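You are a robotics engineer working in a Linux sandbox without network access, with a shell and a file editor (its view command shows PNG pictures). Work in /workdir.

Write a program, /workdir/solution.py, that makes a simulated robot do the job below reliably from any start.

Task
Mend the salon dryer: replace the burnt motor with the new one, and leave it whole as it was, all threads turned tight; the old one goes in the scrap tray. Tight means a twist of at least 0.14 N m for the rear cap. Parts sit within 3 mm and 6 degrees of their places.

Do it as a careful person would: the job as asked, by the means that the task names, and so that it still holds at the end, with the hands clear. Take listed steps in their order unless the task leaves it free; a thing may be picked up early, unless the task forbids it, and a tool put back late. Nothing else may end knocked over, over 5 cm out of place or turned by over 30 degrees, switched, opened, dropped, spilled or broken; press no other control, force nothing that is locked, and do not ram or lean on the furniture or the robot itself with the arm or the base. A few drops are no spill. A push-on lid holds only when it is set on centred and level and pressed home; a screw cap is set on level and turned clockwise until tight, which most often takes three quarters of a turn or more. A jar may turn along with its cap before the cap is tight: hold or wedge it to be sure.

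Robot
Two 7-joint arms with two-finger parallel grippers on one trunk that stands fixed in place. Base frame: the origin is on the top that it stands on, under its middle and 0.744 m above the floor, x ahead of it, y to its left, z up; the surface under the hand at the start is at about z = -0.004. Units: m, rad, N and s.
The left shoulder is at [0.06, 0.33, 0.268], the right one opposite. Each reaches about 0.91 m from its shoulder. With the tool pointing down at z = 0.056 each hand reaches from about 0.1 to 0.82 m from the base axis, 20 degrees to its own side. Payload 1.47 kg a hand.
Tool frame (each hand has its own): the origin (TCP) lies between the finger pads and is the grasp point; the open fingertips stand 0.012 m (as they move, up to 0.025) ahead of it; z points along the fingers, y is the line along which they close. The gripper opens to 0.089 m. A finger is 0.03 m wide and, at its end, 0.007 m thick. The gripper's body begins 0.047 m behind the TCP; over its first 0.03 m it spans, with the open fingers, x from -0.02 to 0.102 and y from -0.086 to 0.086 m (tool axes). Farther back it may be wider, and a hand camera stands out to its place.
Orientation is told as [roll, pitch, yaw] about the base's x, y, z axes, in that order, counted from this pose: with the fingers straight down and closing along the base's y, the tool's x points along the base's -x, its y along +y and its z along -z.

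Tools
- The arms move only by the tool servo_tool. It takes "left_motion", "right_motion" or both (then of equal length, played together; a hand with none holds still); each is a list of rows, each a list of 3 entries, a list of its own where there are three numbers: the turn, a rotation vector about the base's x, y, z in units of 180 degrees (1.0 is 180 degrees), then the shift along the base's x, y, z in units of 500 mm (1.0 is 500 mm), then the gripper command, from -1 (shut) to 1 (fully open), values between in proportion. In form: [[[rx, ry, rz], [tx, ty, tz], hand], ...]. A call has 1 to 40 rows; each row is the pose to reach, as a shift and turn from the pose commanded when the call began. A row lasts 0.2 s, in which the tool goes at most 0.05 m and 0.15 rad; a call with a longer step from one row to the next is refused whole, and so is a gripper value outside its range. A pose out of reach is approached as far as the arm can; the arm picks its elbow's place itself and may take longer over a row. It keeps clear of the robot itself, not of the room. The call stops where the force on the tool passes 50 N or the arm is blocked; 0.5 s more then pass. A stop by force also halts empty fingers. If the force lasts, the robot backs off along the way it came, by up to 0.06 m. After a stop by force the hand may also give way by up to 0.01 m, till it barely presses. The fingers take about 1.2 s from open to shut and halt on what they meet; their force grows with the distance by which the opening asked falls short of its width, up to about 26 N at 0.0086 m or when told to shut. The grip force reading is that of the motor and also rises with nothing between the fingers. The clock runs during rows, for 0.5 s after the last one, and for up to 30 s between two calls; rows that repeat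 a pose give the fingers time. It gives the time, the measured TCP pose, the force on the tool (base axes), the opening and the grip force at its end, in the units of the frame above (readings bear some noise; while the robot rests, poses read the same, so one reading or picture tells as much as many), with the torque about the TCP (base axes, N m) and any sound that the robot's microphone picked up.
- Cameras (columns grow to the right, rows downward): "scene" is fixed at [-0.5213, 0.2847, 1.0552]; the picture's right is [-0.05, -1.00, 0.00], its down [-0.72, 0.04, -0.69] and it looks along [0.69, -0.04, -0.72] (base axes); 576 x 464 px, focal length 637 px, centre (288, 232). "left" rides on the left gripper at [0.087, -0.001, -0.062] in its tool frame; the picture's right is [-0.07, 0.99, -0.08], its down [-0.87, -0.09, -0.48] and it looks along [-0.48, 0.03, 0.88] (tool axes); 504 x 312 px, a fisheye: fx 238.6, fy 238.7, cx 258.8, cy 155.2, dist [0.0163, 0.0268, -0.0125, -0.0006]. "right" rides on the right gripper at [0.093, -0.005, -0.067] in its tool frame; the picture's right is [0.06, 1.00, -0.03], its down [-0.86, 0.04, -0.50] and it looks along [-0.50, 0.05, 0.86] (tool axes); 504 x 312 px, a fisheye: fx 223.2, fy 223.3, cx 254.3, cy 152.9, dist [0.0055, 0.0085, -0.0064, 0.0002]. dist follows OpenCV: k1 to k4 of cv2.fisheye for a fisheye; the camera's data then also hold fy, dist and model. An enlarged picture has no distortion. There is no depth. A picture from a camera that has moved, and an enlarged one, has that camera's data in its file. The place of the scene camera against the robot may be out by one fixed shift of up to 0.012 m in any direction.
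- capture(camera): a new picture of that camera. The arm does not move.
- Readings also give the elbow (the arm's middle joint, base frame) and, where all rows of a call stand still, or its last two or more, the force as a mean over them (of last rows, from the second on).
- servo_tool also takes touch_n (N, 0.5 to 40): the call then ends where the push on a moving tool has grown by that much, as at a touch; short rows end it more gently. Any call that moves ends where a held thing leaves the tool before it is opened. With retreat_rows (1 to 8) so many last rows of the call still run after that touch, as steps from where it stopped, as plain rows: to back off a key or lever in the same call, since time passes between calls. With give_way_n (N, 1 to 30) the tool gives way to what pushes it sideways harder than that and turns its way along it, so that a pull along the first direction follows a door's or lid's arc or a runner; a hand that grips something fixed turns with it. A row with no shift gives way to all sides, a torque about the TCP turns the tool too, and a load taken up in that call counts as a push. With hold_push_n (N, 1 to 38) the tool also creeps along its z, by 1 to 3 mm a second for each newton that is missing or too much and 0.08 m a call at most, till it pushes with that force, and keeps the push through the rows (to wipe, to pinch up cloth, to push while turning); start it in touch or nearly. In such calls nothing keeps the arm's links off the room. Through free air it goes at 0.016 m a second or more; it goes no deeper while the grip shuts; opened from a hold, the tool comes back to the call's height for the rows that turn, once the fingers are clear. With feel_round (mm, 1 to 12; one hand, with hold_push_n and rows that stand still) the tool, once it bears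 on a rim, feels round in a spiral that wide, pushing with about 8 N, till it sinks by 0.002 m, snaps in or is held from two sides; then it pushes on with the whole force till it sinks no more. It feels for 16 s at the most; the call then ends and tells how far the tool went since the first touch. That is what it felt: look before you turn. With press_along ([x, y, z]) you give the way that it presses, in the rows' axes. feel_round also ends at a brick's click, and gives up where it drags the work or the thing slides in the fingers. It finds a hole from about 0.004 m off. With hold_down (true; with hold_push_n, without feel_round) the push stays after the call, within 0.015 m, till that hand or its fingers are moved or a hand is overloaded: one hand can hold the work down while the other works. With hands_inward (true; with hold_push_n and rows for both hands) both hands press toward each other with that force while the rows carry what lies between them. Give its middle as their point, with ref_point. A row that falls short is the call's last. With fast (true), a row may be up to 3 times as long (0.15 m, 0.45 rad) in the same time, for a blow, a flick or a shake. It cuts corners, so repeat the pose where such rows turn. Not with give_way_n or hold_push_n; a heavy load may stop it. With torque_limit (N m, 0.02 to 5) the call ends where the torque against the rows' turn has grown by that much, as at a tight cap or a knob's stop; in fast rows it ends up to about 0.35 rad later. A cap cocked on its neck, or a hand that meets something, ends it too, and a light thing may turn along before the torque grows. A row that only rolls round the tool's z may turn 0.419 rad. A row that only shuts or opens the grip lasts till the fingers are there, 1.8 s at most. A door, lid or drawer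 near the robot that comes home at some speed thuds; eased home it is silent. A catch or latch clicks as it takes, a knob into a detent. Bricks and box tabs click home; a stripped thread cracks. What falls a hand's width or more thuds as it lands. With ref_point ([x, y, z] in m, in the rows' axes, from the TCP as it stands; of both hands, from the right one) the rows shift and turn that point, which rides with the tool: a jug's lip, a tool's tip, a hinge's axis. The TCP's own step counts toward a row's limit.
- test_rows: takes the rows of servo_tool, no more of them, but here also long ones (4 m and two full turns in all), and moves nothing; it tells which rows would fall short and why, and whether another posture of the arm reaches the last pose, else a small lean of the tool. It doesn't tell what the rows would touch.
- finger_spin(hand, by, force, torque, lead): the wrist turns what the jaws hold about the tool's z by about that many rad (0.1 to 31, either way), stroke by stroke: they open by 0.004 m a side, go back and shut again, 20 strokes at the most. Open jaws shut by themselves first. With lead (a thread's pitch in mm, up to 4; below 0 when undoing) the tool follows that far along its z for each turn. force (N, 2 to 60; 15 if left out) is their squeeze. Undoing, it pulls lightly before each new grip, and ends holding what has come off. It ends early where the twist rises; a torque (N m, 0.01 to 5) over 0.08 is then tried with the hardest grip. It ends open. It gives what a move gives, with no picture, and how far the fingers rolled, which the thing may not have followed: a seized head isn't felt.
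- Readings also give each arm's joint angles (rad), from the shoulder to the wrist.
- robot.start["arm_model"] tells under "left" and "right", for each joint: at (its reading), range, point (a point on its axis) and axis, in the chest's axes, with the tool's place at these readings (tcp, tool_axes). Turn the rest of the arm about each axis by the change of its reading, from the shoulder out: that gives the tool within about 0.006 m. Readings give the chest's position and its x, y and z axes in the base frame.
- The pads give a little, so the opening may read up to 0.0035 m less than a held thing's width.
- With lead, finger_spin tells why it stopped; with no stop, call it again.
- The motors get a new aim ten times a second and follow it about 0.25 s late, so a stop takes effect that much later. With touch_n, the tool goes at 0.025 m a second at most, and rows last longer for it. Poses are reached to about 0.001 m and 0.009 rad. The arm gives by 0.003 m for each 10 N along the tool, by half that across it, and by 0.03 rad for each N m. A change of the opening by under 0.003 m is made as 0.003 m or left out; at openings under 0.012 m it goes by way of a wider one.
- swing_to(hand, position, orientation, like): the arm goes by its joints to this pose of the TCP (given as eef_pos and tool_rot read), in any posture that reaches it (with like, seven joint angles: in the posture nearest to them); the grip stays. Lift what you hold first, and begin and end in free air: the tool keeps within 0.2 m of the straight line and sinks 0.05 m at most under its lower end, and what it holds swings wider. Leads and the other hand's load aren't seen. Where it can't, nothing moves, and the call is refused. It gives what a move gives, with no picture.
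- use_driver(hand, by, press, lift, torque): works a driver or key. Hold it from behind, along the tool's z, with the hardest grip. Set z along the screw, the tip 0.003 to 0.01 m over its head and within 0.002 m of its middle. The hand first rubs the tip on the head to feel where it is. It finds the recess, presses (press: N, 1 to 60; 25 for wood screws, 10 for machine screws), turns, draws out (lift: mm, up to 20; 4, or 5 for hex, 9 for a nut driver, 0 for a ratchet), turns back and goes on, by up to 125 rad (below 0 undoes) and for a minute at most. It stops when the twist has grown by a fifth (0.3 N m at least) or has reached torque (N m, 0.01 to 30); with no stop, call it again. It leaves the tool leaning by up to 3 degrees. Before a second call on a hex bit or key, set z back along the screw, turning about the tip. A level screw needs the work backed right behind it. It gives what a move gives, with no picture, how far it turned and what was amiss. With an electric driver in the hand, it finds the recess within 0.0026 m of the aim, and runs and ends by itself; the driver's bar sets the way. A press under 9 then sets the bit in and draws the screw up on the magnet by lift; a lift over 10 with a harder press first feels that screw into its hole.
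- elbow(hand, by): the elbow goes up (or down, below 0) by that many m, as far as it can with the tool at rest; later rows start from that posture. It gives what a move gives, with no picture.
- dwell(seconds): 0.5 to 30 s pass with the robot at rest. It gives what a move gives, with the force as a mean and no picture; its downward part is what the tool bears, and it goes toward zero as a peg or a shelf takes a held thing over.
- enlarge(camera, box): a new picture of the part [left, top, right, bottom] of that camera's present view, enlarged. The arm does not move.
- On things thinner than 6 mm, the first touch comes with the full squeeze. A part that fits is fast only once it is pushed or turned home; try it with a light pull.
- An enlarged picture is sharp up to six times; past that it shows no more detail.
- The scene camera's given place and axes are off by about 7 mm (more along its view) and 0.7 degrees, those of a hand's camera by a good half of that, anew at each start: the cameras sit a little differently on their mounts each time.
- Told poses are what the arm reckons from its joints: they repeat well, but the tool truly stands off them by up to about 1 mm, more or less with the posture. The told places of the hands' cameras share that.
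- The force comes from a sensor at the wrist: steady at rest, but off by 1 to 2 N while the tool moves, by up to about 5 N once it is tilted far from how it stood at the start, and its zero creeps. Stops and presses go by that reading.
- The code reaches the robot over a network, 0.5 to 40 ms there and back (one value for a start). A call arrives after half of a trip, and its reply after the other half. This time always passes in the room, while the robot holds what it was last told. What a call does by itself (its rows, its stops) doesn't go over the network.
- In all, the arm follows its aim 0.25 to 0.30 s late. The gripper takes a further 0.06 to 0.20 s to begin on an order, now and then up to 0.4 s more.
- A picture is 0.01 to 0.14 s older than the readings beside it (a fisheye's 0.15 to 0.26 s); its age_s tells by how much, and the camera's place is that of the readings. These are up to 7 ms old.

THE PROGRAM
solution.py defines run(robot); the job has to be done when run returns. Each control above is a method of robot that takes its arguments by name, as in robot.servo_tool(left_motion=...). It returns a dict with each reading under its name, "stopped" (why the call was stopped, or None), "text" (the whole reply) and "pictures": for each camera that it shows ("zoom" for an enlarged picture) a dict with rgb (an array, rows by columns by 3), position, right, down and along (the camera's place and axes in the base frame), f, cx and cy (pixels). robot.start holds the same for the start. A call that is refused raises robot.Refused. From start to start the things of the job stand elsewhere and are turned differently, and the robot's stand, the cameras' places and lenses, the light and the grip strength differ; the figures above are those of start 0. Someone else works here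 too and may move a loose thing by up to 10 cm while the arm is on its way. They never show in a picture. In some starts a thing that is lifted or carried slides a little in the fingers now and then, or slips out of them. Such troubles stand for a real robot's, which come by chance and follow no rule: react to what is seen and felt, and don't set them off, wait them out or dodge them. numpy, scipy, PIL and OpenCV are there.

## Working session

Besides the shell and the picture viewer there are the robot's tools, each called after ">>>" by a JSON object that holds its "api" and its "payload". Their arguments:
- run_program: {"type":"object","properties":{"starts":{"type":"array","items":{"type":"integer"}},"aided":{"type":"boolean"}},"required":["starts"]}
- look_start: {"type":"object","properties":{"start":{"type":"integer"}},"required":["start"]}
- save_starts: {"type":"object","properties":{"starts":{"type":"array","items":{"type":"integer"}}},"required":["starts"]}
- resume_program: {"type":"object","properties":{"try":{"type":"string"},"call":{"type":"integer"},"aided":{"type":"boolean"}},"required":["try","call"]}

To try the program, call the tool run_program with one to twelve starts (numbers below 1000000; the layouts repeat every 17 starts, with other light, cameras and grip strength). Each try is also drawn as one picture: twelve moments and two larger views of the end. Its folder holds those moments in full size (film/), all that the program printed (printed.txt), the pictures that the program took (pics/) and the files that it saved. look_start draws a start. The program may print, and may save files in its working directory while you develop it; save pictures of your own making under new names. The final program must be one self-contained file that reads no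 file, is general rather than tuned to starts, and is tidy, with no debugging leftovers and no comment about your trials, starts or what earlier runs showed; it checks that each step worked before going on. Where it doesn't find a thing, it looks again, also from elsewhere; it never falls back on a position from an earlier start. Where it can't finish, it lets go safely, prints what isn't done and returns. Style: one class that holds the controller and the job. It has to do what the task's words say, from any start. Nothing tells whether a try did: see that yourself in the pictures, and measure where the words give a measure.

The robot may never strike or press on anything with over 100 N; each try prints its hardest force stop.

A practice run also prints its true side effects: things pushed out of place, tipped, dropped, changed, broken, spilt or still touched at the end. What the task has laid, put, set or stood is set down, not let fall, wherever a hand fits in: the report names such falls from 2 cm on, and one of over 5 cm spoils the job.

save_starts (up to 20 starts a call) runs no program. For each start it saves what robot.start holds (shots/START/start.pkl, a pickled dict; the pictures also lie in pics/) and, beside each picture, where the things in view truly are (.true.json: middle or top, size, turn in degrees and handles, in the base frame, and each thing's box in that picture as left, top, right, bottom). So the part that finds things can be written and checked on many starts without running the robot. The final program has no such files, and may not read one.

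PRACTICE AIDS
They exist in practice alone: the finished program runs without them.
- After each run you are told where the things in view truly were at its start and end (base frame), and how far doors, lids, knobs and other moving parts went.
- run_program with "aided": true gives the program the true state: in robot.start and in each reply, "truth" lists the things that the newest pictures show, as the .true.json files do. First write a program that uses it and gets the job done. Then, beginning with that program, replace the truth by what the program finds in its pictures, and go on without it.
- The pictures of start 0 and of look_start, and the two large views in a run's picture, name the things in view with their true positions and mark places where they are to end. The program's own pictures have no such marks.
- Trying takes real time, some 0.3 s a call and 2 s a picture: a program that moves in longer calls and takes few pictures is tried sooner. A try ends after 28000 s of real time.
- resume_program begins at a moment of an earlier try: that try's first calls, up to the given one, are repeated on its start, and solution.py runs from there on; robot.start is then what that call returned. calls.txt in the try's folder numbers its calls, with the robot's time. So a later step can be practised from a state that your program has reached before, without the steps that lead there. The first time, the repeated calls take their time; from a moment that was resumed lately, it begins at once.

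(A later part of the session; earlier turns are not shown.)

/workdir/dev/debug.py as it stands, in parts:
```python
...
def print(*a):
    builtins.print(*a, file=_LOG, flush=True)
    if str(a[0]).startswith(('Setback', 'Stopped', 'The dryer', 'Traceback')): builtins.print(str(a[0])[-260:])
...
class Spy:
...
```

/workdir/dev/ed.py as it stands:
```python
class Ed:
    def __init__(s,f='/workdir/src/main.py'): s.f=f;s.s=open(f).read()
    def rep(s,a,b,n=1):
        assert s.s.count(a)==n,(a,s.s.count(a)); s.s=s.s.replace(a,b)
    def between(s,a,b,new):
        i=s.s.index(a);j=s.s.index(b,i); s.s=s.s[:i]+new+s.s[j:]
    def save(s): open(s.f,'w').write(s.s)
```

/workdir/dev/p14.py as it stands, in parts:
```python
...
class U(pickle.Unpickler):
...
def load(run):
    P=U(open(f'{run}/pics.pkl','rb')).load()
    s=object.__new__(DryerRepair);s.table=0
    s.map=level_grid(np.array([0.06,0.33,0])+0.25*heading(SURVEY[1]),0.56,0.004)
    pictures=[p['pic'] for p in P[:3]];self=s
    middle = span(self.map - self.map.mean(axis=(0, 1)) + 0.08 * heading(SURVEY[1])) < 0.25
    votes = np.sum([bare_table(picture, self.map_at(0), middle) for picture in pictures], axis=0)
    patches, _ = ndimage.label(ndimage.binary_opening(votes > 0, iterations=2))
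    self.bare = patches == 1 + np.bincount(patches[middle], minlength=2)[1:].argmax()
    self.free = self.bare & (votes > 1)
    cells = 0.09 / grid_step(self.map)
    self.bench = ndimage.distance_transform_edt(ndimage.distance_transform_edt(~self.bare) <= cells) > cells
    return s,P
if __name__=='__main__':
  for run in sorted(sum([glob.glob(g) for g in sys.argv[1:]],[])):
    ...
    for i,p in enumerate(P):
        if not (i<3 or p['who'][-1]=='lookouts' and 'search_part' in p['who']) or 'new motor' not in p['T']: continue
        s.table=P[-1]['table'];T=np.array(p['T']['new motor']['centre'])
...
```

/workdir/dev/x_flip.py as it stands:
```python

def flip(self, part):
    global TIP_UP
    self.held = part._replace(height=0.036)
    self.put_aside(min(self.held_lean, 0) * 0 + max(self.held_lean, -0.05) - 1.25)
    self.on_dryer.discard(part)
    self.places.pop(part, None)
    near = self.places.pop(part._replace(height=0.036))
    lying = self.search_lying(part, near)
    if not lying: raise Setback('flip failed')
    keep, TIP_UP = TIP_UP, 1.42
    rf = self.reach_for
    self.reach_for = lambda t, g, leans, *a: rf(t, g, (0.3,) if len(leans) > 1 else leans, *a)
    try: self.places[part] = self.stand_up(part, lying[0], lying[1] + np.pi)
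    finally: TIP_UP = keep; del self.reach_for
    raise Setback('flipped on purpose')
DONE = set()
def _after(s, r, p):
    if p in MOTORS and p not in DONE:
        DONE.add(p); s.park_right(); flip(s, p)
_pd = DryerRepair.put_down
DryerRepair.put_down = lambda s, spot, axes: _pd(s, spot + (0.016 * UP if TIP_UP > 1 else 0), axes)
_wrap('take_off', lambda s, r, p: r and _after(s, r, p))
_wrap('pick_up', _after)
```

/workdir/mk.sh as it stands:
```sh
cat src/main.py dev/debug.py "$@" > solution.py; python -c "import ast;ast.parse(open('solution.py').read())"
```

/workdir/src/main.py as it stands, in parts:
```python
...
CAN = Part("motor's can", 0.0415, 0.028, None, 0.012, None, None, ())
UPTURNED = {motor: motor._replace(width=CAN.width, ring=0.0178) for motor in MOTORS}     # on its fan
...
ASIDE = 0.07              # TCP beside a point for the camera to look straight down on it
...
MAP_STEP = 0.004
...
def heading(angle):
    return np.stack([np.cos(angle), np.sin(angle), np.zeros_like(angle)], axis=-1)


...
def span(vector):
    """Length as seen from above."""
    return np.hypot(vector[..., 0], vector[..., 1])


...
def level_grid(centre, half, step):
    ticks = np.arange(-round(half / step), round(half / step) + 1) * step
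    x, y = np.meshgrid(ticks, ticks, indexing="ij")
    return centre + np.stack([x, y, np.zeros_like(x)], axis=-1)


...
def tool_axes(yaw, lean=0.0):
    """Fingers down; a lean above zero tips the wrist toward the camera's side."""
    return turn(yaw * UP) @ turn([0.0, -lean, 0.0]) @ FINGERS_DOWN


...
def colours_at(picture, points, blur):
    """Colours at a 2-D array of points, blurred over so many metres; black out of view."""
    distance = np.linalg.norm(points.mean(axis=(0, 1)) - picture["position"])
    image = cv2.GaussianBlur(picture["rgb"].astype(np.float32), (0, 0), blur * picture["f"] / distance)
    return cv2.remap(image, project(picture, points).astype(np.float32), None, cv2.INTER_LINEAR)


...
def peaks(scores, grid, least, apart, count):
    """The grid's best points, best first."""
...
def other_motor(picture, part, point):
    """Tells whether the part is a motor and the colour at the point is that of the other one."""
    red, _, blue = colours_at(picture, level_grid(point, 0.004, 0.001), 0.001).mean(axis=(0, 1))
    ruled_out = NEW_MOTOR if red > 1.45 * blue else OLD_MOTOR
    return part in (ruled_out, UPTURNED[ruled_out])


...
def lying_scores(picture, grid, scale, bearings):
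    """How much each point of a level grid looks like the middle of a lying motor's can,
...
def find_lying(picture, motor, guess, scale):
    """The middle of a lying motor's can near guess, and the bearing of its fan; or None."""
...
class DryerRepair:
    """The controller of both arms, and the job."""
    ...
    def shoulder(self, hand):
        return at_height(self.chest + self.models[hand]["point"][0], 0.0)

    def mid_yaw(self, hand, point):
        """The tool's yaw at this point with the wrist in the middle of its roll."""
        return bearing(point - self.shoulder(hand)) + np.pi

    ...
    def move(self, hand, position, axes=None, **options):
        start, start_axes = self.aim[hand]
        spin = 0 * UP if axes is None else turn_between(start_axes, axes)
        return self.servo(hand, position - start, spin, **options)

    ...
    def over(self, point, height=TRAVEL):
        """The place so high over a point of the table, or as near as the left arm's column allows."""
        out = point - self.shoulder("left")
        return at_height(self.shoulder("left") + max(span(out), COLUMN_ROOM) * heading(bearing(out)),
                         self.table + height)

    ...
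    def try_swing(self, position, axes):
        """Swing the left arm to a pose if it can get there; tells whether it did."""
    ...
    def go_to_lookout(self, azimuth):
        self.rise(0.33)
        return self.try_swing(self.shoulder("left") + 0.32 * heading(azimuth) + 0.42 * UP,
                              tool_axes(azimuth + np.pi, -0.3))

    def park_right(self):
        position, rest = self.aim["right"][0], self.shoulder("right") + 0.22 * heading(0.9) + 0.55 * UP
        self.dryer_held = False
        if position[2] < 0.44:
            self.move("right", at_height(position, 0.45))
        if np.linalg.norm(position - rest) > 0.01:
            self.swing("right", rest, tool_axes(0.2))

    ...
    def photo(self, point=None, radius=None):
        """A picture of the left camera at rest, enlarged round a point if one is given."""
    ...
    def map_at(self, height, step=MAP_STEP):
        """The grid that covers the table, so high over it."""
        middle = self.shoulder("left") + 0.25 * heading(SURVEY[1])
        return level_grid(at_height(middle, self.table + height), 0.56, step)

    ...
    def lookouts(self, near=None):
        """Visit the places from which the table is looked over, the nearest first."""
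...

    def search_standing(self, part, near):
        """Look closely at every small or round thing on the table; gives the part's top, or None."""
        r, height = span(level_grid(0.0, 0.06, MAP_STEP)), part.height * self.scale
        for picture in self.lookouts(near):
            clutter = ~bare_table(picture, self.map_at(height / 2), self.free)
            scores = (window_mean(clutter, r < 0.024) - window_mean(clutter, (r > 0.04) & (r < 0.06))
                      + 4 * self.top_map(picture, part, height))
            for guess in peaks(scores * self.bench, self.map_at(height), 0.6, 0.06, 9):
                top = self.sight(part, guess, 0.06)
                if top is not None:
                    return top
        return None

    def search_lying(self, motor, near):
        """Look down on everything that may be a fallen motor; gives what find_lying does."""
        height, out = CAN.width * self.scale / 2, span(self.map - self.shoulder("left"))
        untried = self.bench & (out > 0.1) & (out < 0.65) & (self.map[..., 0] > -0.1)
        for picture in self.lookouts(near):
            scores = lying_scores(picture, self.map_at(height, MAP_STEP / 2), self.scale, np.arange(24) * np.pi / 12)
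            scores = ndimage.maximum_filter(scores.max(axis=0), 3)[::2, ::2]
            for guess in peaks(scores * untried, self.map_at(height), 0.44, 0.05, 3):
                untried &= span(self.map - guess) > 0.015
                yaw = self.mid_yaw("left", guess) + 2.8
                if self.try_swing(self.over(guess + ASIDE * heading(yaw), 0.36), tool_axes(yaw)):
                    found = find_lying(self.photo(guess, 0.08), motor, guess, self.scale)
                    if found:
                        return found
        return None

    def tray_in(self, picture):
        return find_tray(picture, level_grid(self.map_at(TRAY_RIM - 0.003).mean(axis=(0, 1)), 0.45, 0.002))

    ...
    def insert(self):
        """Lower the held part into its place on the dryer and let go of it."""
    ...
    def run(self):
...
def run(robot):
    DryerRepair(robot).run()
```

View /workdir/view/b.png

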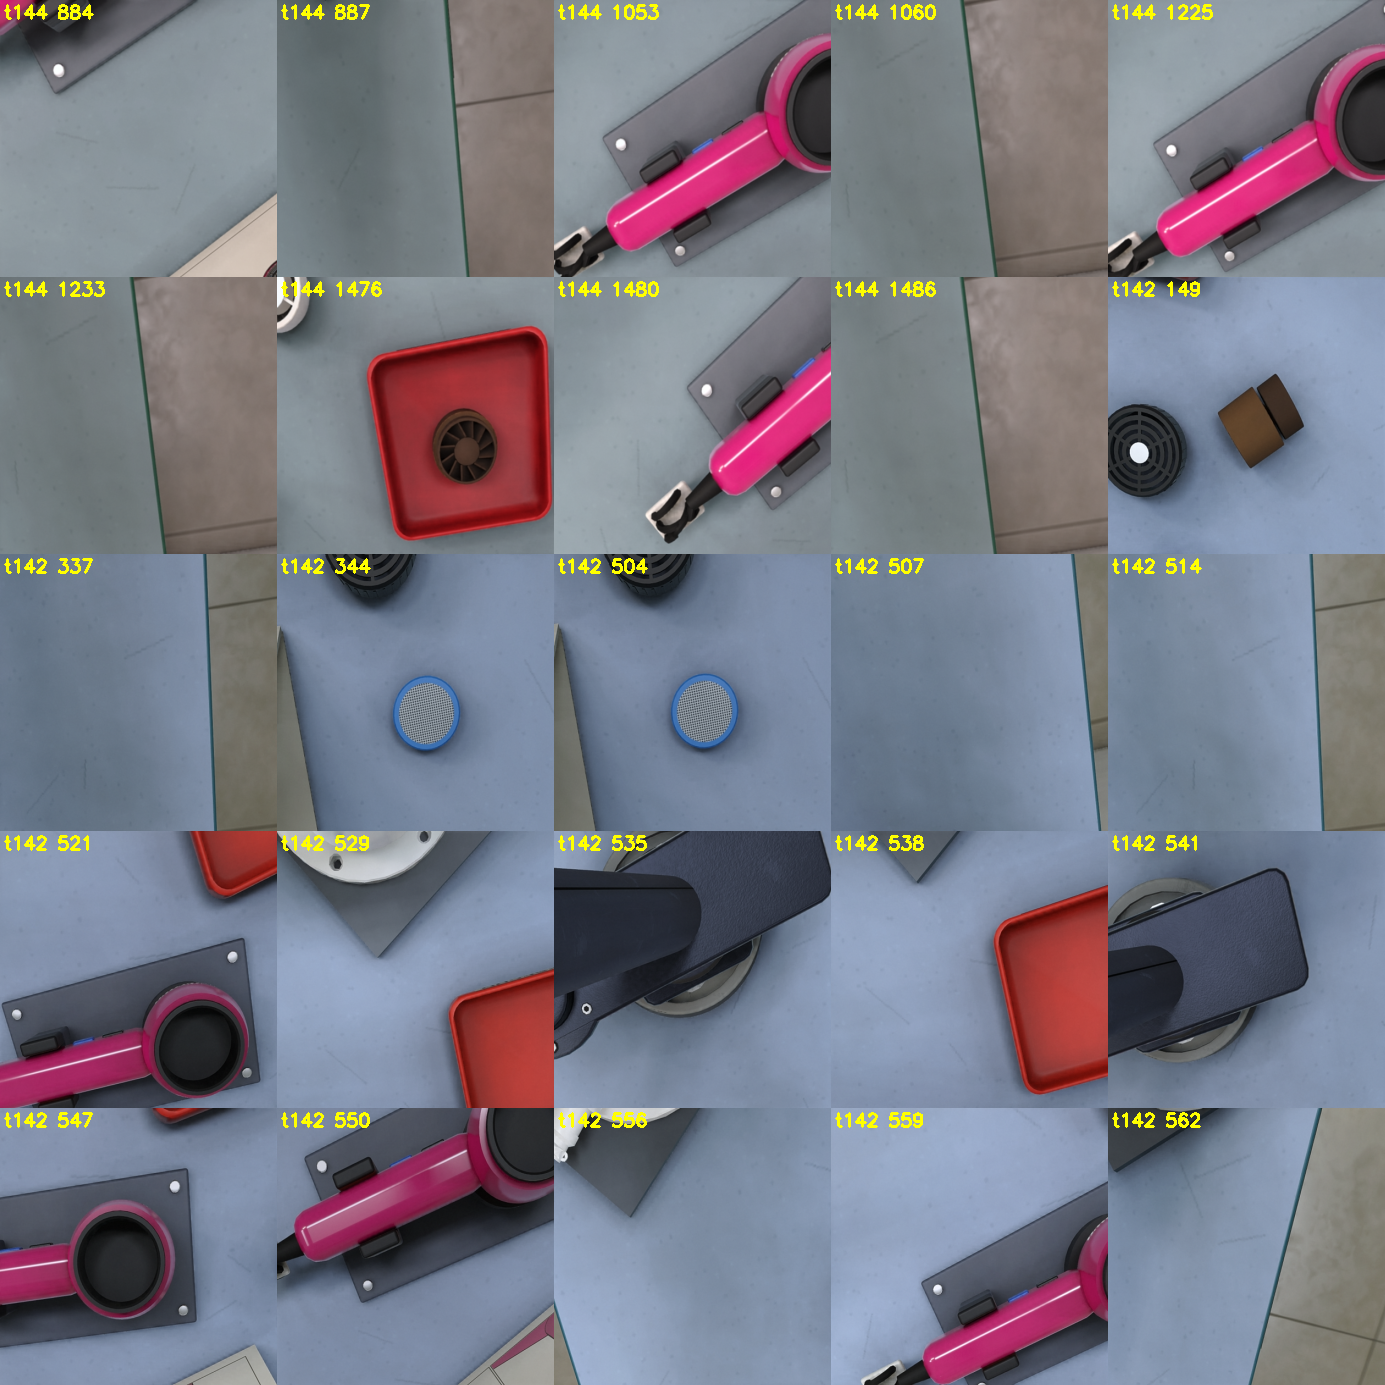

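View /workdir/view/a.png

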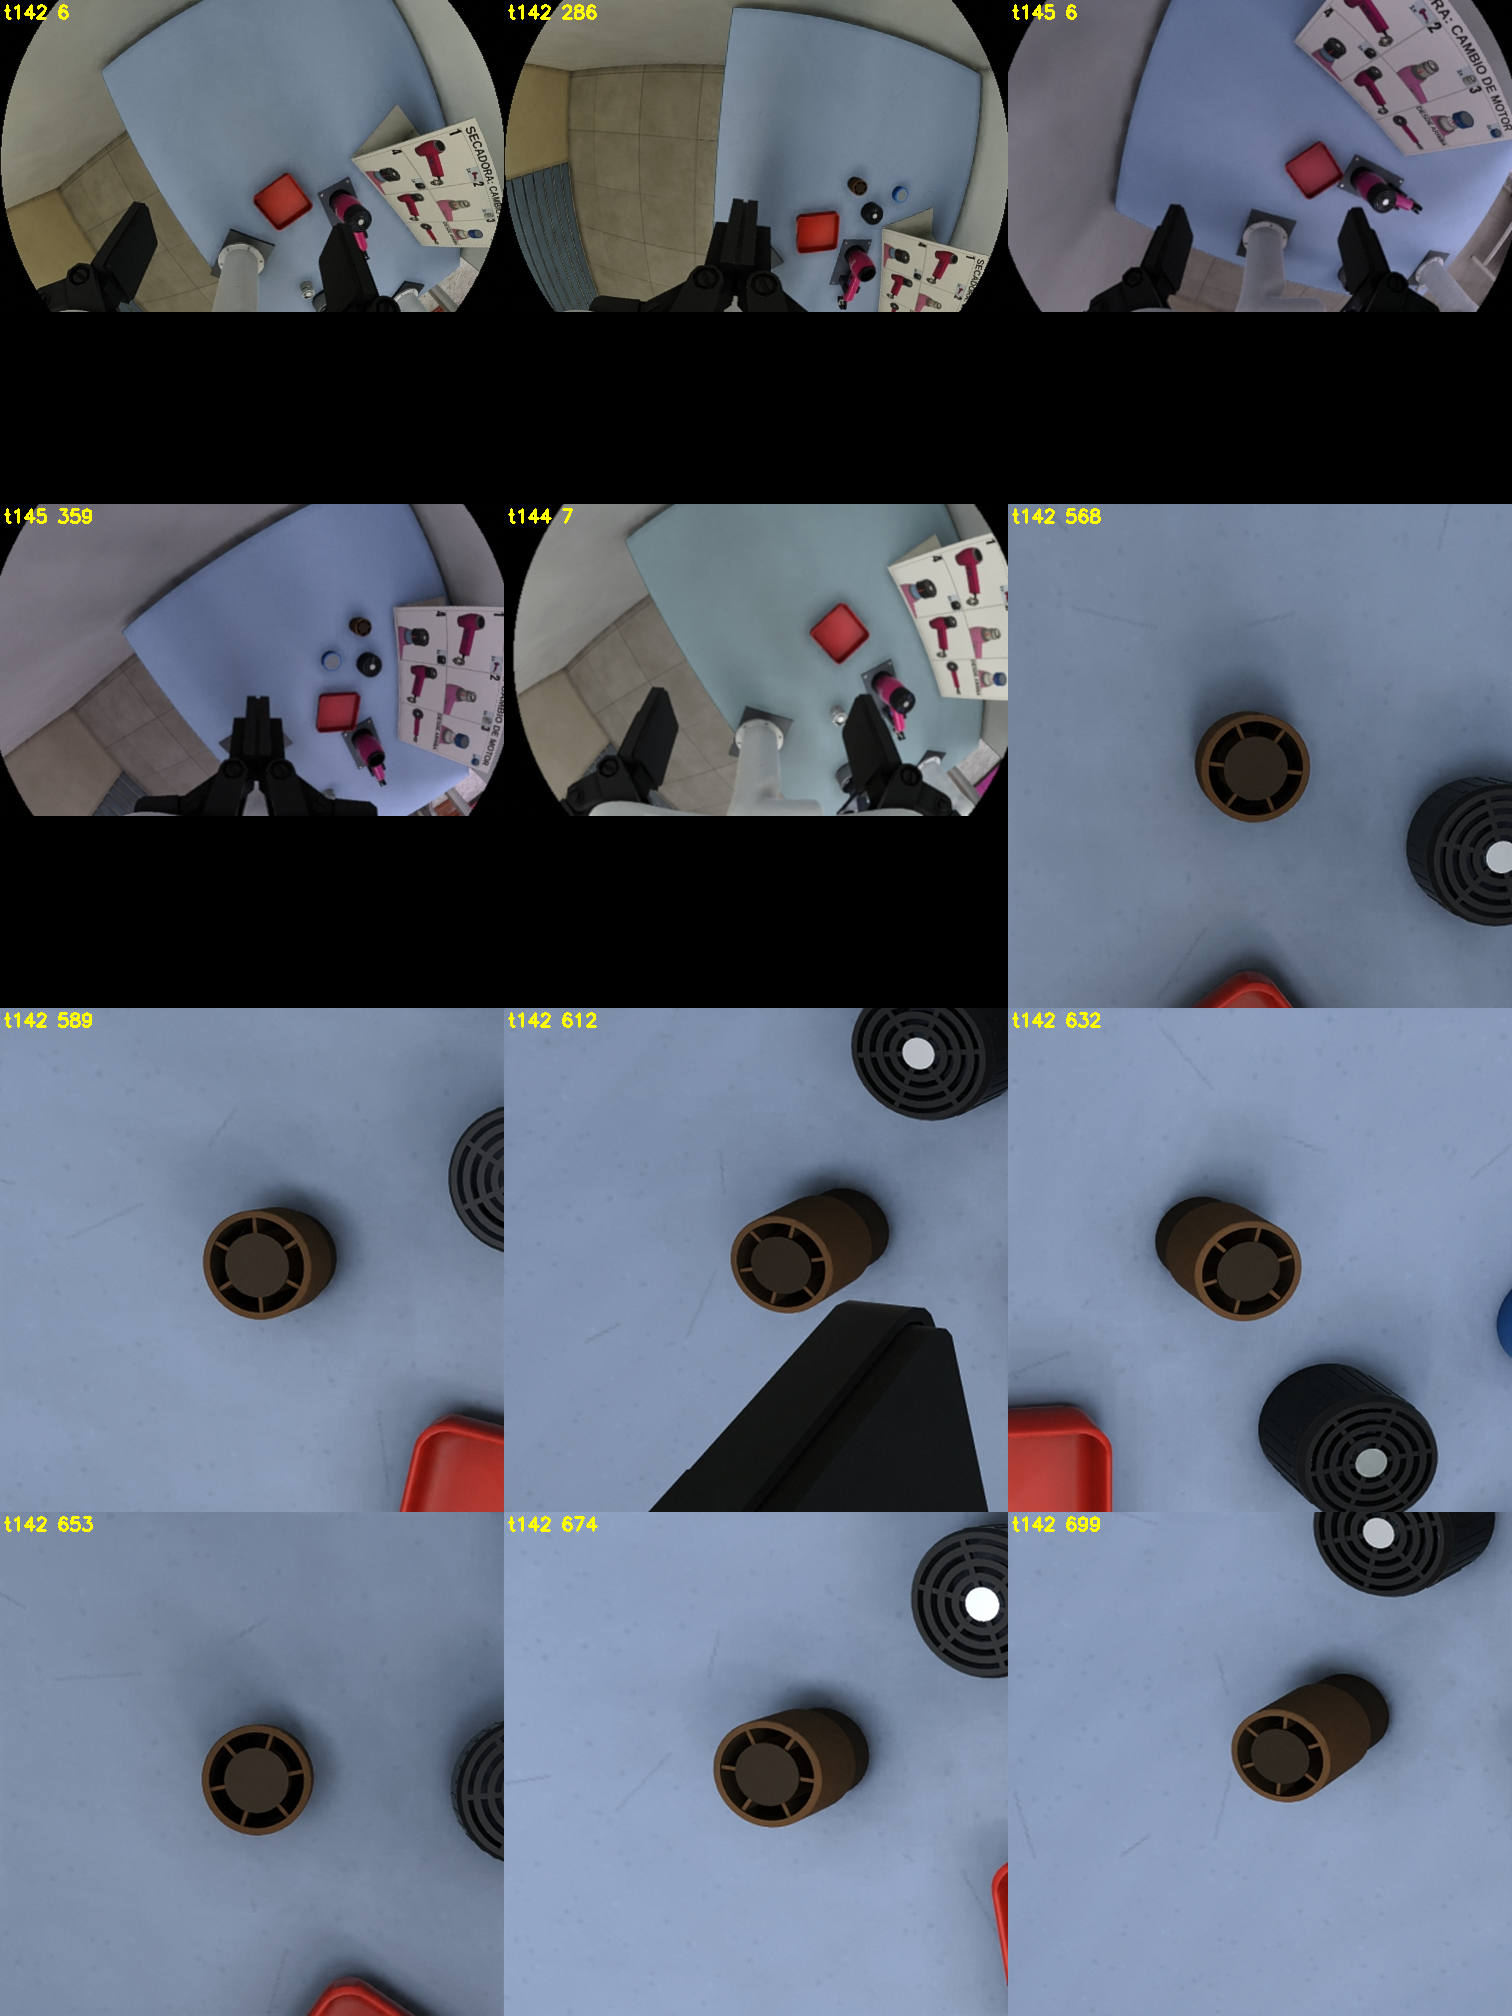

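View /workdir/runs/040_start145/film.png

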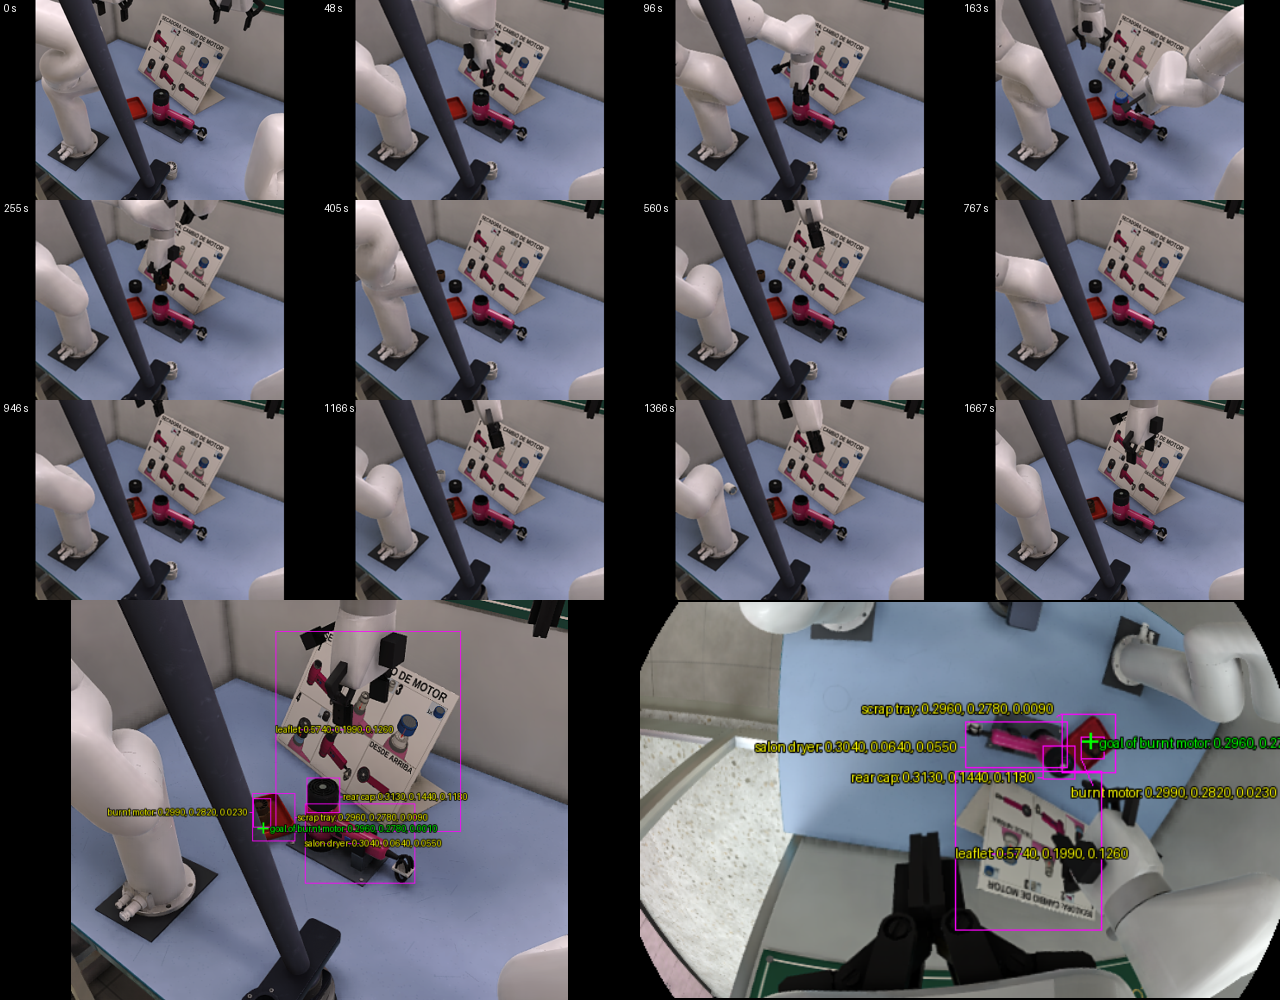

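```bash
cd /workdir && cat > dev/p21.py <<'E'
import sys;sys.path.insert(0,'dev')
from p14 import *
from multiprocessing import Pool
def one(run):
    s,P=load(run);out=[]
    s.table=P[-1]['table'];sc=P[-1]['scale'];h=CAN.width*sc/2
    L=[p for p in P if p['who'][-1]=='lookouts' and p['who'][-2] in('search_part','search_standing')]
    groups=[];cur=[]
    for p in P:
        if p['who'][-1]=='lookouts' and p['who'][-2] in('search_part','search_standing'): cur.append(p)
        elif not('search_part' in p['who'][-2:] or 'search_standing' in p['who'][-2:]) : cur=[]
        if len(cur)==7: groups.append(cur);cur=[]
    seen=set()
    for g in groups:
        T=[t for k,t in g[-1]['T'].items() if 'motor' in k and t['tilt']>45]
        if not T: continue
        t=T[0];key=tuple(t['centre'])
        if key in seen: continue
        seen.add(key)
        S=np.array([ndimage.maximum_filter(lying_scores(p['pic'], s.map_at(h, MAP_STEP / 2), sc, np.arange(24) * np.pi / 12).max(axis=0),7)[::2,::2] for p in g])
        o=span(s.map-[0.06,0.33,0]);ok=s.bench&(o>0.1)&(o<0.65)&(s.map[...,0]>-0.1)
        M=np.median(S,axis=0)*ok
        pk=peaks(M,s.map,0.2,0.05,6);txt=[]
        for q in pk:
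            v=M[span(s.map-q)<1e-6][0]
            txt.append(('*' if span(q-t['centre'])<0.025 else '')+f'{v:.2f}({q[0]:.2f},{q[1]:.2f})')
        out.append(f"{run[-12:]} {t['name'][:3]} {t['tilt']} "+' '.join(txt))
    return out
if __name__=='__main__':
    for o in Pool(4).map(one,sorted(sum([glob.glob(g) for g in sys.argv[1:]],[]))): print(*o,sep='\n')
E
nproc; time python dev/p21.py 'runs/038*' 'runs/040*' runs/039_start134 runs/037*
```

```text
2multiprocessing.pool.RemoteTraceback: 
"""
Traceback (most recent call last):
  File "/workdir/dev/p21.py", line 5, in one
    s,P=load(run);out=[]
        ~~~~^^^^^
  File "/workdir/dev/p14.py", line 13, in load
    votes = np.sum([bare_table(picture, self.map_at(0), middle) for picture in pictures], axis=0)
                                        ~~~~~~~~~~~^^^
  File "/workdir/src/main.py", line 573, in map_at
    middle = self.shoulder("left") + 0.25 * heading(SURVEY[1])
             ~~~~~~~~~~~~~^^^^^^^^
  File "/workdir/src/main.py", line 383, in shoulder
    return at_height(self.chest + self.models[hand]["point"][0], 0.0)
                     ^^^^^^^^^^
AttributeError: 'DryerRepair' object has no attribute 'chest'
"""

The above exception was the direct cause of the following exception:

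Traceback (most recent call last):
  File "/workdir/dev/p21.py", line 30, in <module>
    for o in Pool(4).map(one,sorted(sum([glob.glob(g) for g in sys.argv[1:]],[]))): print(*o,sep='\n')
             ~~~~~~~~~~~^^^^^^^^^^^^^^^^^^^^^^^^^^^^^^^^^^^^^^^^^^^^^^^^^^^^^^^^^^
AttributeError: 'DryerRepair' object has no attribute 'chest'

real	0m1.663s
user	0m0.777s
sys	0m1.806s
```

```bash
cd /workdir && sed -i "s/s=object.__new__(DryerRepair);s.table=0/s=object.__new__(DryerRepair);s.table=0;s.shoulder=lambda h:np.array([0.06,0.33,0])/" dev/p14.py && sed -i 's/Pool(4)/Pool(2)/' dev/p21.py && time python dev/p21.py 'runs/038*' 'runs/040*' runs/039_start134 runs/037*
```

```text
038_start115 bur 90 *0.66(0.46,0.38) 0.46(0.36,0.08) 0.43(0.29,0.04) 0.42(0.13,-0.26) 0.41(0.29,0.40) 0.41(-0.00,-0.27)
038_start115 new 90 *0.58(0.47,0.36) 0.46(0.35,0.07) 0.42(0.28,0.04) 0.41(-0.00,-0.27) 0.41(0.29,0.40) 0.41(0.38,0.11)
038_start121 new 90 *0.63(0.51,0.39) 0.42(0.01,-0.27) 0.41(0.38,0.40) 0.41(0.21,0.36) 0.40(0.13,-0.26) 0.39(0.16,0.38)



040_start142 bur 180 0.45(0.51,0.25) 0.42(0.13,-0.27) 0.41(-0.01,-0.28) 0.40(0.27,0.14) 0.39(0.26,0.34) 0.39(0.44,0.15)

040_start144 bur 180 0.43(0.29,0.36) 0.41(0.13,-0.27) 0.40(0.24,0.06) *0.39(0.23,0.17) 0.39(0.58,0.18) 0.37(0.42,0.26)
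040_start144 bur 90 *0.62(0.40,0.39) 0.42(0.29,0.36) 0.42(0.24,0.06) 0.41(0.13,-0.27) 0.39(0.58,0.18) 0.37(0.13,0.24)
040_start144 new 180 0.44(0.29,0.36) 0.42(0.42,0.26) 0.42(0.24,0.05) 0.42(0.13,-0.27) 0.39(0.58,0.18) 0.38(0.00,-0.27)
040_start145 bur 180 0.43(0.35,0.40) 0.43(0.00,-0.26) 0.41(0.13,-0.27) 0.39(0.34,0.05) 0.37(0.27,0.08) *0.37(0.45,0.45)
040_start145 bur 90 *0.66(0.32,0.49) 0.43(0.35,0.40) 0.43(0.01,-0.27) 0.41(0.13,-0.27) 0.38(0.34,0.05) 0.37(0.27,0.11)
040_start145 new 180 0.44(0.35,0.40) 0.42(0.01,-0.27) 0.39(0.34,0.05) 0.39(0.13,-0.27) 0.38(0.33,0.30) 0.37(0.27,0.08)
040_start145 new 90 *0.57(0.31,0.50) 0.44(0.35,0.40) 0.43(0.01,-0.26) 0.41(0.13,-0.26) 0.37(0.27,0.08) 0.37(0.34,0.05)
real	0m38.906s
user	1m0.067s
sys	0m1.607s
```

```bash
cd /workdir && cat > dev/p22.py <<'E'
import sys;sys.path.insert(0,'dev')
from p14 import *
from multiprocessing import Pool
def one(run):
    P=U(open(f'{run}/pics.pkl','rb')).load();out=[]
    for p in P:
        if p['who'][-1]!='search_lying' or not p['args']: continue
        guess=p['args'][0]
        grid, bearings = level_grid(guess, 0.08, 0.001), np.radians(np.arange(0, 360, 3))
        scores = lying_scores(p['pic'], grid, p['scale'], bearings) * (span(grid - guess) < 0.04)
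        way, row, column = np.unravel_index(scores.argmax(), scores.shape)
        tr = scores[way - len(bearings) // 2].max()
        T=[(k[:3],t['tilt']) for k,t in p['T'].items() if 'motor' in k and span(grid[row,column]-t['centre'])<0.02]
        out.append((round(float(scores.max()),2),round(float(tr),2),run[-12:],p['n'],T,round(float(span(grid[row,column]-guess)),3)))
    return out
if __name__=='__main__':
    for o in sorted(sum(Pool(2).map(one,sorted(sum([glob.glob(g) for g in sys.argv[1:]],[]))),[]),reverse=True)[:60]: print(*o)
E
time python dev/p22.py 'runs/038*' 'runs/040*' runs/039_start134 runs/037*
```

```text
0.84 0.57 038_start126 318 [('bur', 90)] 0.003
0.83 0.56 040_start143 151 [('bur', 90)] 0.002
0.82 0.57 040_start143 313 [('bur', 90)] 0.013
0.82 0.56 038_start126 493 [('bur', 90)] 0.007
0.8 0.56 038_start126 745 [('new', 90)] 0.001
0.8 0.55 038_start113 313 [('bur', 90)] 0.004
0.79 0.58 038_start115 311 [('bur', 90)] 0.001
0.79 0.53 038_start115 565 [('new', 90)] 0.002
0.78 0.57 040_start145 773 [('bur', 90)] 0.002
0.78 0.56 040_start143 411 [('new', 90)] 0.003
0.78 0.53 040_start142 149 [('bur', 90)] 0.005
0.77 0.56 040_start143 579 [('new', 90)] 0.009
0.77 0.55 040_start144 154 [('bur', 90)] 0.005
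0.77 0.54 040_start144 579 [('bur', 90)] 0.003
0.77 0.54 038_start113 587 [('new', 90)] 0.003
0.77 0.53 038_start123 312 [('bur', 90)] 0.002
0.76 0.58 038_start114 313 [('bur', 90)] 0.006
0.76 0.54 038_start123 569 [('new', 90)] 0.002
0.74 0.55 038_start114 552 [('new', 90)] 0.002
0.73 0.58 040_start144 658 [('new', 90)] 0.005
0.73 0.54 040_start145 150 [('bur', 90)] 0.001
0.73 0.52 040_start145 1267 [('new', 90)] 0.001
0.71 0.6 038_start121 391 [('new', 90)] 0.002
0.71 0.53 040_start145 852 [('new', 90)] 0.002
0.53 0.39 037_start102 171 [('bur', 90)] 0.011
0.49 0.41 040_start144 332 [] 0.039
0.49 0.4 040_start144 1486 [] 0.038
0.49 0.35 040_start144 379 [] 0.036
0.48 0.41 040_start144 1233 [] 0.039
0.48 0.4 040_start144 1060 [] 0.039
0.48 0.36 040_start144 887 [] 0.036
0.46 0.43 040_start142 562 [] 0.039
0.44 0.29 040_start144 858 [] 0.005
0.44 0.27 040_start145 1081 [] 0.037
0.44 0.25 040_start145 362 [] 0.028
0.44 0.25 039_start134 339 [] 0.038
0.43 0.28 040_start145 560 [] 0.026
0.43 0.28 040_start145 378 [] 0.028
0.43 0.28 040_start142 514 [] 0.036
0.43 0.28 040_start142 337 [] 0.039
0.43 0.24 040_start145 1063 [] 0.028
0.42 0.34 040_start142 541 [] 0.023
0.42 0.24 040_start145 333 [] 0.022
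0.41 0.39 040_start144 870 [] 0.009
0.41 0.38 040_start144 362 [] 0.006
0.4 0.37 040_start145 569 [] 0.038
0.39 0.38 040_start145 1075 [] 0.038
0.39 0.38 040_start145 368 [] 0.037
0.39 0.37 040_start145 1066 [] 0.028
0.39 0.37 040_start142 559 [] 0.035
0.38 0.35 040_start144 861 [] 0.011
0.38 0.34 040_start144 1225 [] 0.038
0.38 0.34 040_start142 521 [] 0.038
0.38 0.33 040_start144 840 [] 0.038
0.37 0.34 040_start144 1053 [] 0.035
0.37 0.34 039_start134 322 [] 0.038
0.37 0.33 040_start144 338 [] 0.035
0.37 0.32 040_start144 851 [] 0.021
0.37 0.32 040_start143 570 [] 0.037
0.37 0.28 039_start134 359 [] 0.023
real	0m34.545s
user	0m58.711s
sys	0m0.774s
```

```bash
cd /workdir && cat > /tmp/e.py <<'E'
import sys;sys.path.insert(0,'dev')
from ed import Ed
e=Ed()
e.rep('''    red, _, blue = colours_at(picture, level_grid(point, 0.004, 0.001), 0.001).mean(axis=(0, 1))
''','''    circle = (0.019 if part in UPTURNED.values() else 0.003) * heading(np.arange(16) * np.pi / 8)
    red, _, blue = colours_at(picture, point + circle[None], 0.001).mean(axis=(0, 1))
''')
e.rep('''and the colour at the point is that of the other one.''','''and the colour round the point is that of the other one.''')
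e.rep('''    grid, bearings = level_grid(guess, 0.08, 0.001), np.radians(np.arange(0, 360, 3))
    scores = lying_scores(picture, grid, scale, bearings) * (span(grid - guess) < 0.04)
''','''    grid, bearings = level_grid(guess, 0.07, 0.001), np.radians(np.arange(0, 360, 3))
    scores = lying_scores(picture, grid, scale, bearings) * (span(grid - guess) < 0.026)
''')
e.between('    def search_lying(self','    def tray_in(','''    def search_lying(self, motor, near):
        """Look down on what may be a fallen motor as seen from most lookouts; gives what find_lying does."""
        height, out = CAN.width * self.scale / 2, span(self.map - self.shoulder("left"))
        grid, bearings = self.map_at(height, MAP_STEP / 2), np.arange(24) * np.pi / 12
        scores = np.median([ndimage.maximum_filter(lying_scores(picture, grid, self.scale, bearings).max(axis=0), 7)
                            for picture in self.lookouts(near)], axis=0)[::2, ::2]
        in_reach = self.bench & (out > 0.1) & (out < 0.58) & (self.map[..., 0] > -0.05)
        for guess in peaks(scores * in_reach, self.map_at(height), 0.41, 0.05, 4):
            yaw = self.mid_yaw("left", guess) + 2.8
            if self.try_swing(self.over(guess + ASIDE * heading(yaw), 0.36), tool_axes(yaw)):
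                found = find_lying(self.photo(guess, 0.08), motor, guess, self.scale)
                if found:
                    return found
        return None

''')
e.save()
E
python /tmp/e.py
cat > dev/x_walls.py <<'E'

def run(robot):
    s = DryerRepair(Spy(robot)); s.park_right(); res = []
    for az in (0.9, 0.3, -1.15):
        s.go_to_lookout(az); p = s.aim['left'][0]
        for d in ((az, az + 0.9) if az > 0.5 else (az,)):
            try: t = s.move('left', p + 0.07 * heading(d), touch_n=5)
            except Setback as e: t = str(e)[:60]
            res.append((az, round(d, 1), t, round(float(span(s.aim['left'][0] - p)), 3))); s.move('left', p)
    builtins.print([r for r in res if r[2]])
E
sh mk.sh dev/x_walls.py
```

```text
(no output)
```

>>> {"api": "run_program", "payload": {"starts": [1,3,5,9,14,16], "aided": true}}

```text
start 1: the program ran to its end; ended at 29 s after 14 calls; force stops 0; side effects: none; picture: runs/041_start1/film.png
truly, at the start (base frame, m): new motor middle [0.107, 0.205, 0.018], turned 12.0 degrees; lint filter middle [0.313, 0.25, 0.113], turned -86.0 degrees; rear cap middle [0.313, 0.25, 0.112], turned 6.0 degrees; scrap top [0.192, 0.321, 0.001], turned -82.0 degrees; leaflet middle [0.551, 0.165, 0.13], turned -97.0 degrees; salon dryer middle [0.318, 0.174, 0.052], turned -86.0 degrees; scrap tray middle [0.192, 0.321, 0.008], turned -82.0 degrees
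truly, at the end (base frame, m): new motor middle [0.107, 0.205, 0.018], turned 12.0 degrees; lint filter middle [0.313, 0.25, 0.113], turned -86.0 degrees; rear cap middle [0.313, 0.25, 0.112], turned 6.0 degrees; scrap top [0.192, 0.321, 0.001], turned -82.0 degrees; salon dryer middle [0.318, 0.174, 0.052], turned -86.0 degrees
[]

start 3: the program ran to its end; ended at 28 s after 13 calls; force stops 0; side effects: none; picture: runs/041_start3/film.png
truly, at the start (base frame, m): new motor middle [0.226, 0.195, 0.014], turned 29.0 degrees; lint filter middle [0.356, 0.145, 0.109], turned -128.0 degrees; rear cap middle [0.356, 0.145, 0.108], turned -10.0 degrees; scrap top [0.274, 0.311, -0.003], turned -120.0 degrees; leaflet middle [0.514, -0.002, 0.131], turned -139.0 degrees; salon dryer middle [0.309, 0.085, 0.048], turned -128.0 degrees; scrap tray middle [0.274, 0.311, 0.005], turned -120.0 degrees
truly, at the end (base frame, m): new motor middle [0.226, 0.195, 0.014], turned 29.0 degrees; lint filter middle [0.356, 0.145, 0.109], turned -128.0 degrees; rear cap middle [0.356, 0.145, 0.108], turned -10.0 degrees; scrap top [0.274, 0.311, -0.003], turned -120.0 degrees; salon dryer middle [0.309, 0.085, 0.048], turned -128.0 degrees
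[]

start 5: the program ran to its end; ended at 28 s after 13 calls; force stops 0; side effects: none; picture: runs/041_start5/film.png
truly, at the start (base frame, m): new motor middle [0.076, 0.135, 0.017], turned -68.0 degrees; lint filter middle [0.292, 0.141, 0.117], turned -130.0 degrees; rear cap middle [0.292, 0.141, 0.116], turned -12.0 degrees; scrap top [0.272, 0.315, -0.001], turned -123.0 degrees; leaflet middle [0.474, 0.039, 0.133], turned -143.0 degrees; salon dryer middle [0.24, 0.08, 0.053], turned -130.0 degrees; scrap tray middle [0.272, 0.315, 0.008], turned -123.0 degrees
truly, at the end (base frame, m): new motor middle [0.076, 0.135, 0.017], turned -68.0 degrees; lint filter middle [0.292, 0.141, 0.117], turned -130.0 degrees; rear cap middle [0.292, 0.141, 0.116], turned -12.0 degrees; scrap top [0.272, 0.315, -0.001], turned -123.0 degrees; salon dryer middle [0.24, 0.08, 0.053], turned -130.0 degrees; leaflet middle [0.474, 0.039, 0.133], turned -143.0 degrees
[]

start 9: the program ran to its end; ended at 27 s after 13 calls; force stops 0; side effects: none; picture: runs/041_start9/film.png
truly, at the start (base frame, m): new motor middle [0.115, -0.006, 0.019], turned -85.0 degrees; lint filter middle [0.313, 0.145, 0.12], turned -96.0 degrees; rear cap middle [0.313, 0.145, 0.118], turned -96.0 degrees; scrap top [0.295, 0.278, 0.001], turned -126.0 degrees; salon dryer middle [0.304, 0.064, 0.055], turned -96.0 degrees; leaflet middle [0.574, 0.199, 0.126], turned -113.0 degrees; scrap tray middle [0.295, 0.278, 0.009], turned -126.0 degrees
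truly, at the end (base frame, m): new motor middle [0.115, -0.006, 0.019], turned -85.0 degrees; lint filter middle [0.313, 0.145, 0.12], turned -96.0 degrees; rear cap middle [0.313, 0.145, 0.118], turned -96.0 degrees; scrap top [0.295, 0.278, 0.001], turned -126.0 degrees; salon dryer middle [0.304, 0.064, 0.055], turned -96.0 degrees
[]

start 14: the program ran to its end; ended at 29 s after 13 calls; force stops 0; side effects: none; picture: runs/041_start14/film.png
truly, at the start (base frame, m): new motor middle [0.353, -0.027, 0.018], turned 27.0 degrees; lint filter middle [0.248, 0.055, 0.113], turned -135.0 degrees; rear cap middle [0.248, 0.055, 0.112], turned 21.0 degrees; scrap top [0.314, 0.257, 0.001], turned -168.0 degrees; leaflet middle [0.457, -0.119, 0.121], turned -133.0 degrees; scrap tray middle [0.314, 0.257, 0.01], turned -168.0 degrees; salon dryer middle [0.194, 0.001, 0.052], turned -135.0 degrees
truly, at the end (base frame, m): new motor middle [0.353, -0.027, 0.018], turned 27.0 degrees; lint filter middle [0.248, 0.055, 0.113], turned -135.0 degrees; rear cap middle [0.248, 0.055, 0.112], turned 21.0 degrees; scrap top [0.314, 0.257, 0.001], turned -168.0 degrees; salon dryer middle [0.194, 0.001, 0.052], turned -135.0 degrees
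[]

start 16: the program ran to its end; ended at 28 s after 13 calls; force stops 0; side effects: none; picture: runs/041_start16/film.png
truly, at the start (base frame, m): new motor middle [0.012, 0.199, 0.021], turned -126.0 degrees; lint filter middle [0.234, 0.199, 0.119], turned -88.0 degrees; rear cap middle [0.234, 0.199, 0.119], turned 88.0 degrees; scrap top [0.275, 0.366, 0.002], turned -84.0 degrees; leaflet middle [0.533, 0.109, 0.126], turned -91.0 degrees; salon dryer middle [0.237, 0.12, 0.056], turned -88.0 degrees; scrap tray middle [0.275, 0.366, 0.011], turned -84.0 degrees
truly, at the end (base frame, m): new motor middle [0.012, 0.199, 0.021], turned -126.0 degrees; lint filter middle [0.234, 0.199, 0.119], turned -88.0 degrees; rear cap middle [0.234, 0.199, 0.119], turned 88.0 degrees; scrap top [0.275, 0.366, 0.002], turned -84.0 degrees; salon dryer middle [0.237, 0.12, 0.056], turned -88.0 degrees
[]
```

```bash
cd /workdir && sh mk.sh dev/x_flip.py
```

```text
(no output)
```

>>> {"api": "run_program", "payload": {"starts": [142,144,146,147], "aided": true}}

```text
start 142: the program ran to its end; ended at 1520 s after 1305 calls; force stops 0; side effects: none; picture: runs/042_start142/film.png
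truly, at the start (base frame, m): new motor middle [0.036, 0.107, 0.012], turned 162.0 degrees; lint filter middle [0.323, 0.16, 0.107], turned -129.0 degrees; rear cap middle [0.323, 0.16, 0.106], turned -129.0 degrees; scrap top [0.267, 0.302, -0.005], turned -119.0 degrees; leaflet middle [0.454, -0.052, 0.128], turned -109.0 degrees; salon dryer middle [0.275, 0.101, 0.046], turned -129.0 degrees; scrap tray middle [0.267, 0.302, 0.004], turned -119.0 degrees
truly, at the end (base frame, m): lint filter middle [0.324, 0.159, 0.107], turned -130.0 degrees; rear cap middle [0.323, 0.16, 0.106], turned 98.0 degrees; burnt motor middle [0.271, 0.304, 0.016], turned -126.0 degrees; scrap top [0.267, 0.302, -0.005], turned -119.0 degrees; salon dryer middle [0.274, 0.101, 0.046], turned -130.0 degrees; leaflet middle [0.454, -0.052, 0.128], turned -109.0 degrees; scrap tray middle [0.267, 0.302, 0.004], turned -119.0 degrees
Setback: flipped on purpose
Setback: flipped on purpose
The dryer is mended.

start 144: the program ran to its end; ended at 1446 s after 1245 calls; force stops 0; side effects: none; picture: runs/042_start144/film.png
truly, at the start (base frame, m): new motor middle [0.197, 0.164, 0.017], turned -65.0 degrees; lint filter middle [0.314, 0.082, 0.111], turned -133.0 degrees; rear cap middle [0.314, 0.082, 0.11], turned -133.0 degrees; scrap top [0.389, 0.249, 0.0], turned -116.0 degrees; leaflet middle [0.541, -0.043, 0.133], turned -124.0 degrees; scrap tray middle [0.389, 0.249, 0.009], turned -116.0 degrees; salon dryer middle [0.262, 0.027, 0.051], turned -133.0 degrees
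truly, at the end (base frame, m): lint filter middle [0.314, 0.081, 0.112], turned -133.0 degrees; rear cap middle [0.314, 0.081, 0.11], turned 152.0 degrees; burnt motor middle [0.392, 0.248, 0.022], turned -147.0 degrees; scrap top [0.389, 0.249, 0.0], turned -116.0 degrees; salon dryer middle [0.261, 0.027, 0.051], turned -134.0 degrees; leaflet middle [0.541, -0.043, 0.133], turned -124.0 degrees; scrap tray middle [0.389, 0.249, 0.009], turned -116.0 degrees
Setback: flipped on purpose
Setback: flipped on purpose
The dryer is mended.

start 146: the program ran to its end; ended at 1606 s after 1466 calls; force stops 0; side effects: none; picture: runs/042_start146/film.png
truly, at the start (base frame, m): new motor middle [0.218, 0.034, 0.013], turned 138.0 degrees; lint filter middle [0.336, 0.213, 0.111], turned -86.0 degrees; rear cap middle [0.336, 0.213, 0.11], turned 54.0 degrees; scrap top [0.266, 0.431, -0.005], turned -87.0 degrees; salon dryer middle [0.342, 0.134, 0.048], turned -86.0 degrees; leaflet middle [0.557, 0.277, 0.134], turned -97.0 degrees; scrap tray middle [0.266, 0.431, 0.004], turned -87.0 degrees
truly, at the end (base frame, m): lint filter middle [0.336, 0.213, 0.111], turned -78.0 degrees; rear cap middle [0.336, 0.213, 0.109], turned -137.0 degrees; burnt motor middle [0.27, 0.433, 0.017], turned -138.0 degrees; scrap top [0.266, 0.431, -0.005], turned -87.0 degrees; salon dryer middle [0.341, 0.135, 0.048], turned -86.0 degrees; leaflet middle [0.557, 0.277, 0.134], turned -97.0 degrees; scrap tray middle [0.266, 0.431, 0.004], turned -87.0 degrees
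Setback: flipped on purpose
Setback: stopped in row 7 (left hand): the held thing left the tool; the commanded pose is now the measured one
Setback: flipped on purpose
Setback: stopped (left hand): the held thing left the tool; the commanded pose is now the measured one
The dryer is mended.

start 147: the program ran to its end; ended at 1445 s after 1246 calls; force stops 0; side effects: none; picture: runs/042_start147/film.png
truly, at the start (base frame, m): new motor middle [0.383, 0.164, 0.021], turned -89.0 degrees; lint filter middle [0.323, 0.078, 0.121], turned -141.0 degrees; rear cap middle [0.323, 0.078, 0.121], turned 27.0 degrees; scrap top [0.335, 0.241, 0.002], turned -141.0 degrees; leaflet middle [0.571, -0.074, 0.142], turned -140.0 degrees; salon dryer middle [0.26, 0.027, 0.056], turned -141.0 degrees; scrap tray middle [0.335, 0.241, 0.011], turned -141.0 degrees
truly, at the end (base frame, m): lint filter middle [0.323, 0.077, 0.121], turned -142.0 degrees; rear cap middle [0.323, 0.077, 0.119], turned -88.0 degrees; burnt motor middle [0.338, 0.239, 0.025], turned 66.0 degrees; scrap top [0.335, 0.241, 0.002], turned -141.0 degrees; salon dryer middle [0.26, 0.027, 0.056], turned -142.0 degrees; scrap tray middle [0.335, 0.241, 0.011], turned -141.0 degrees; leaflet middle [0.571, -0.074, 0.142], turned -140.0 degrees
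Setback: flipped on purpose
Setback: flipped on purpose
The dryer is mended.
```

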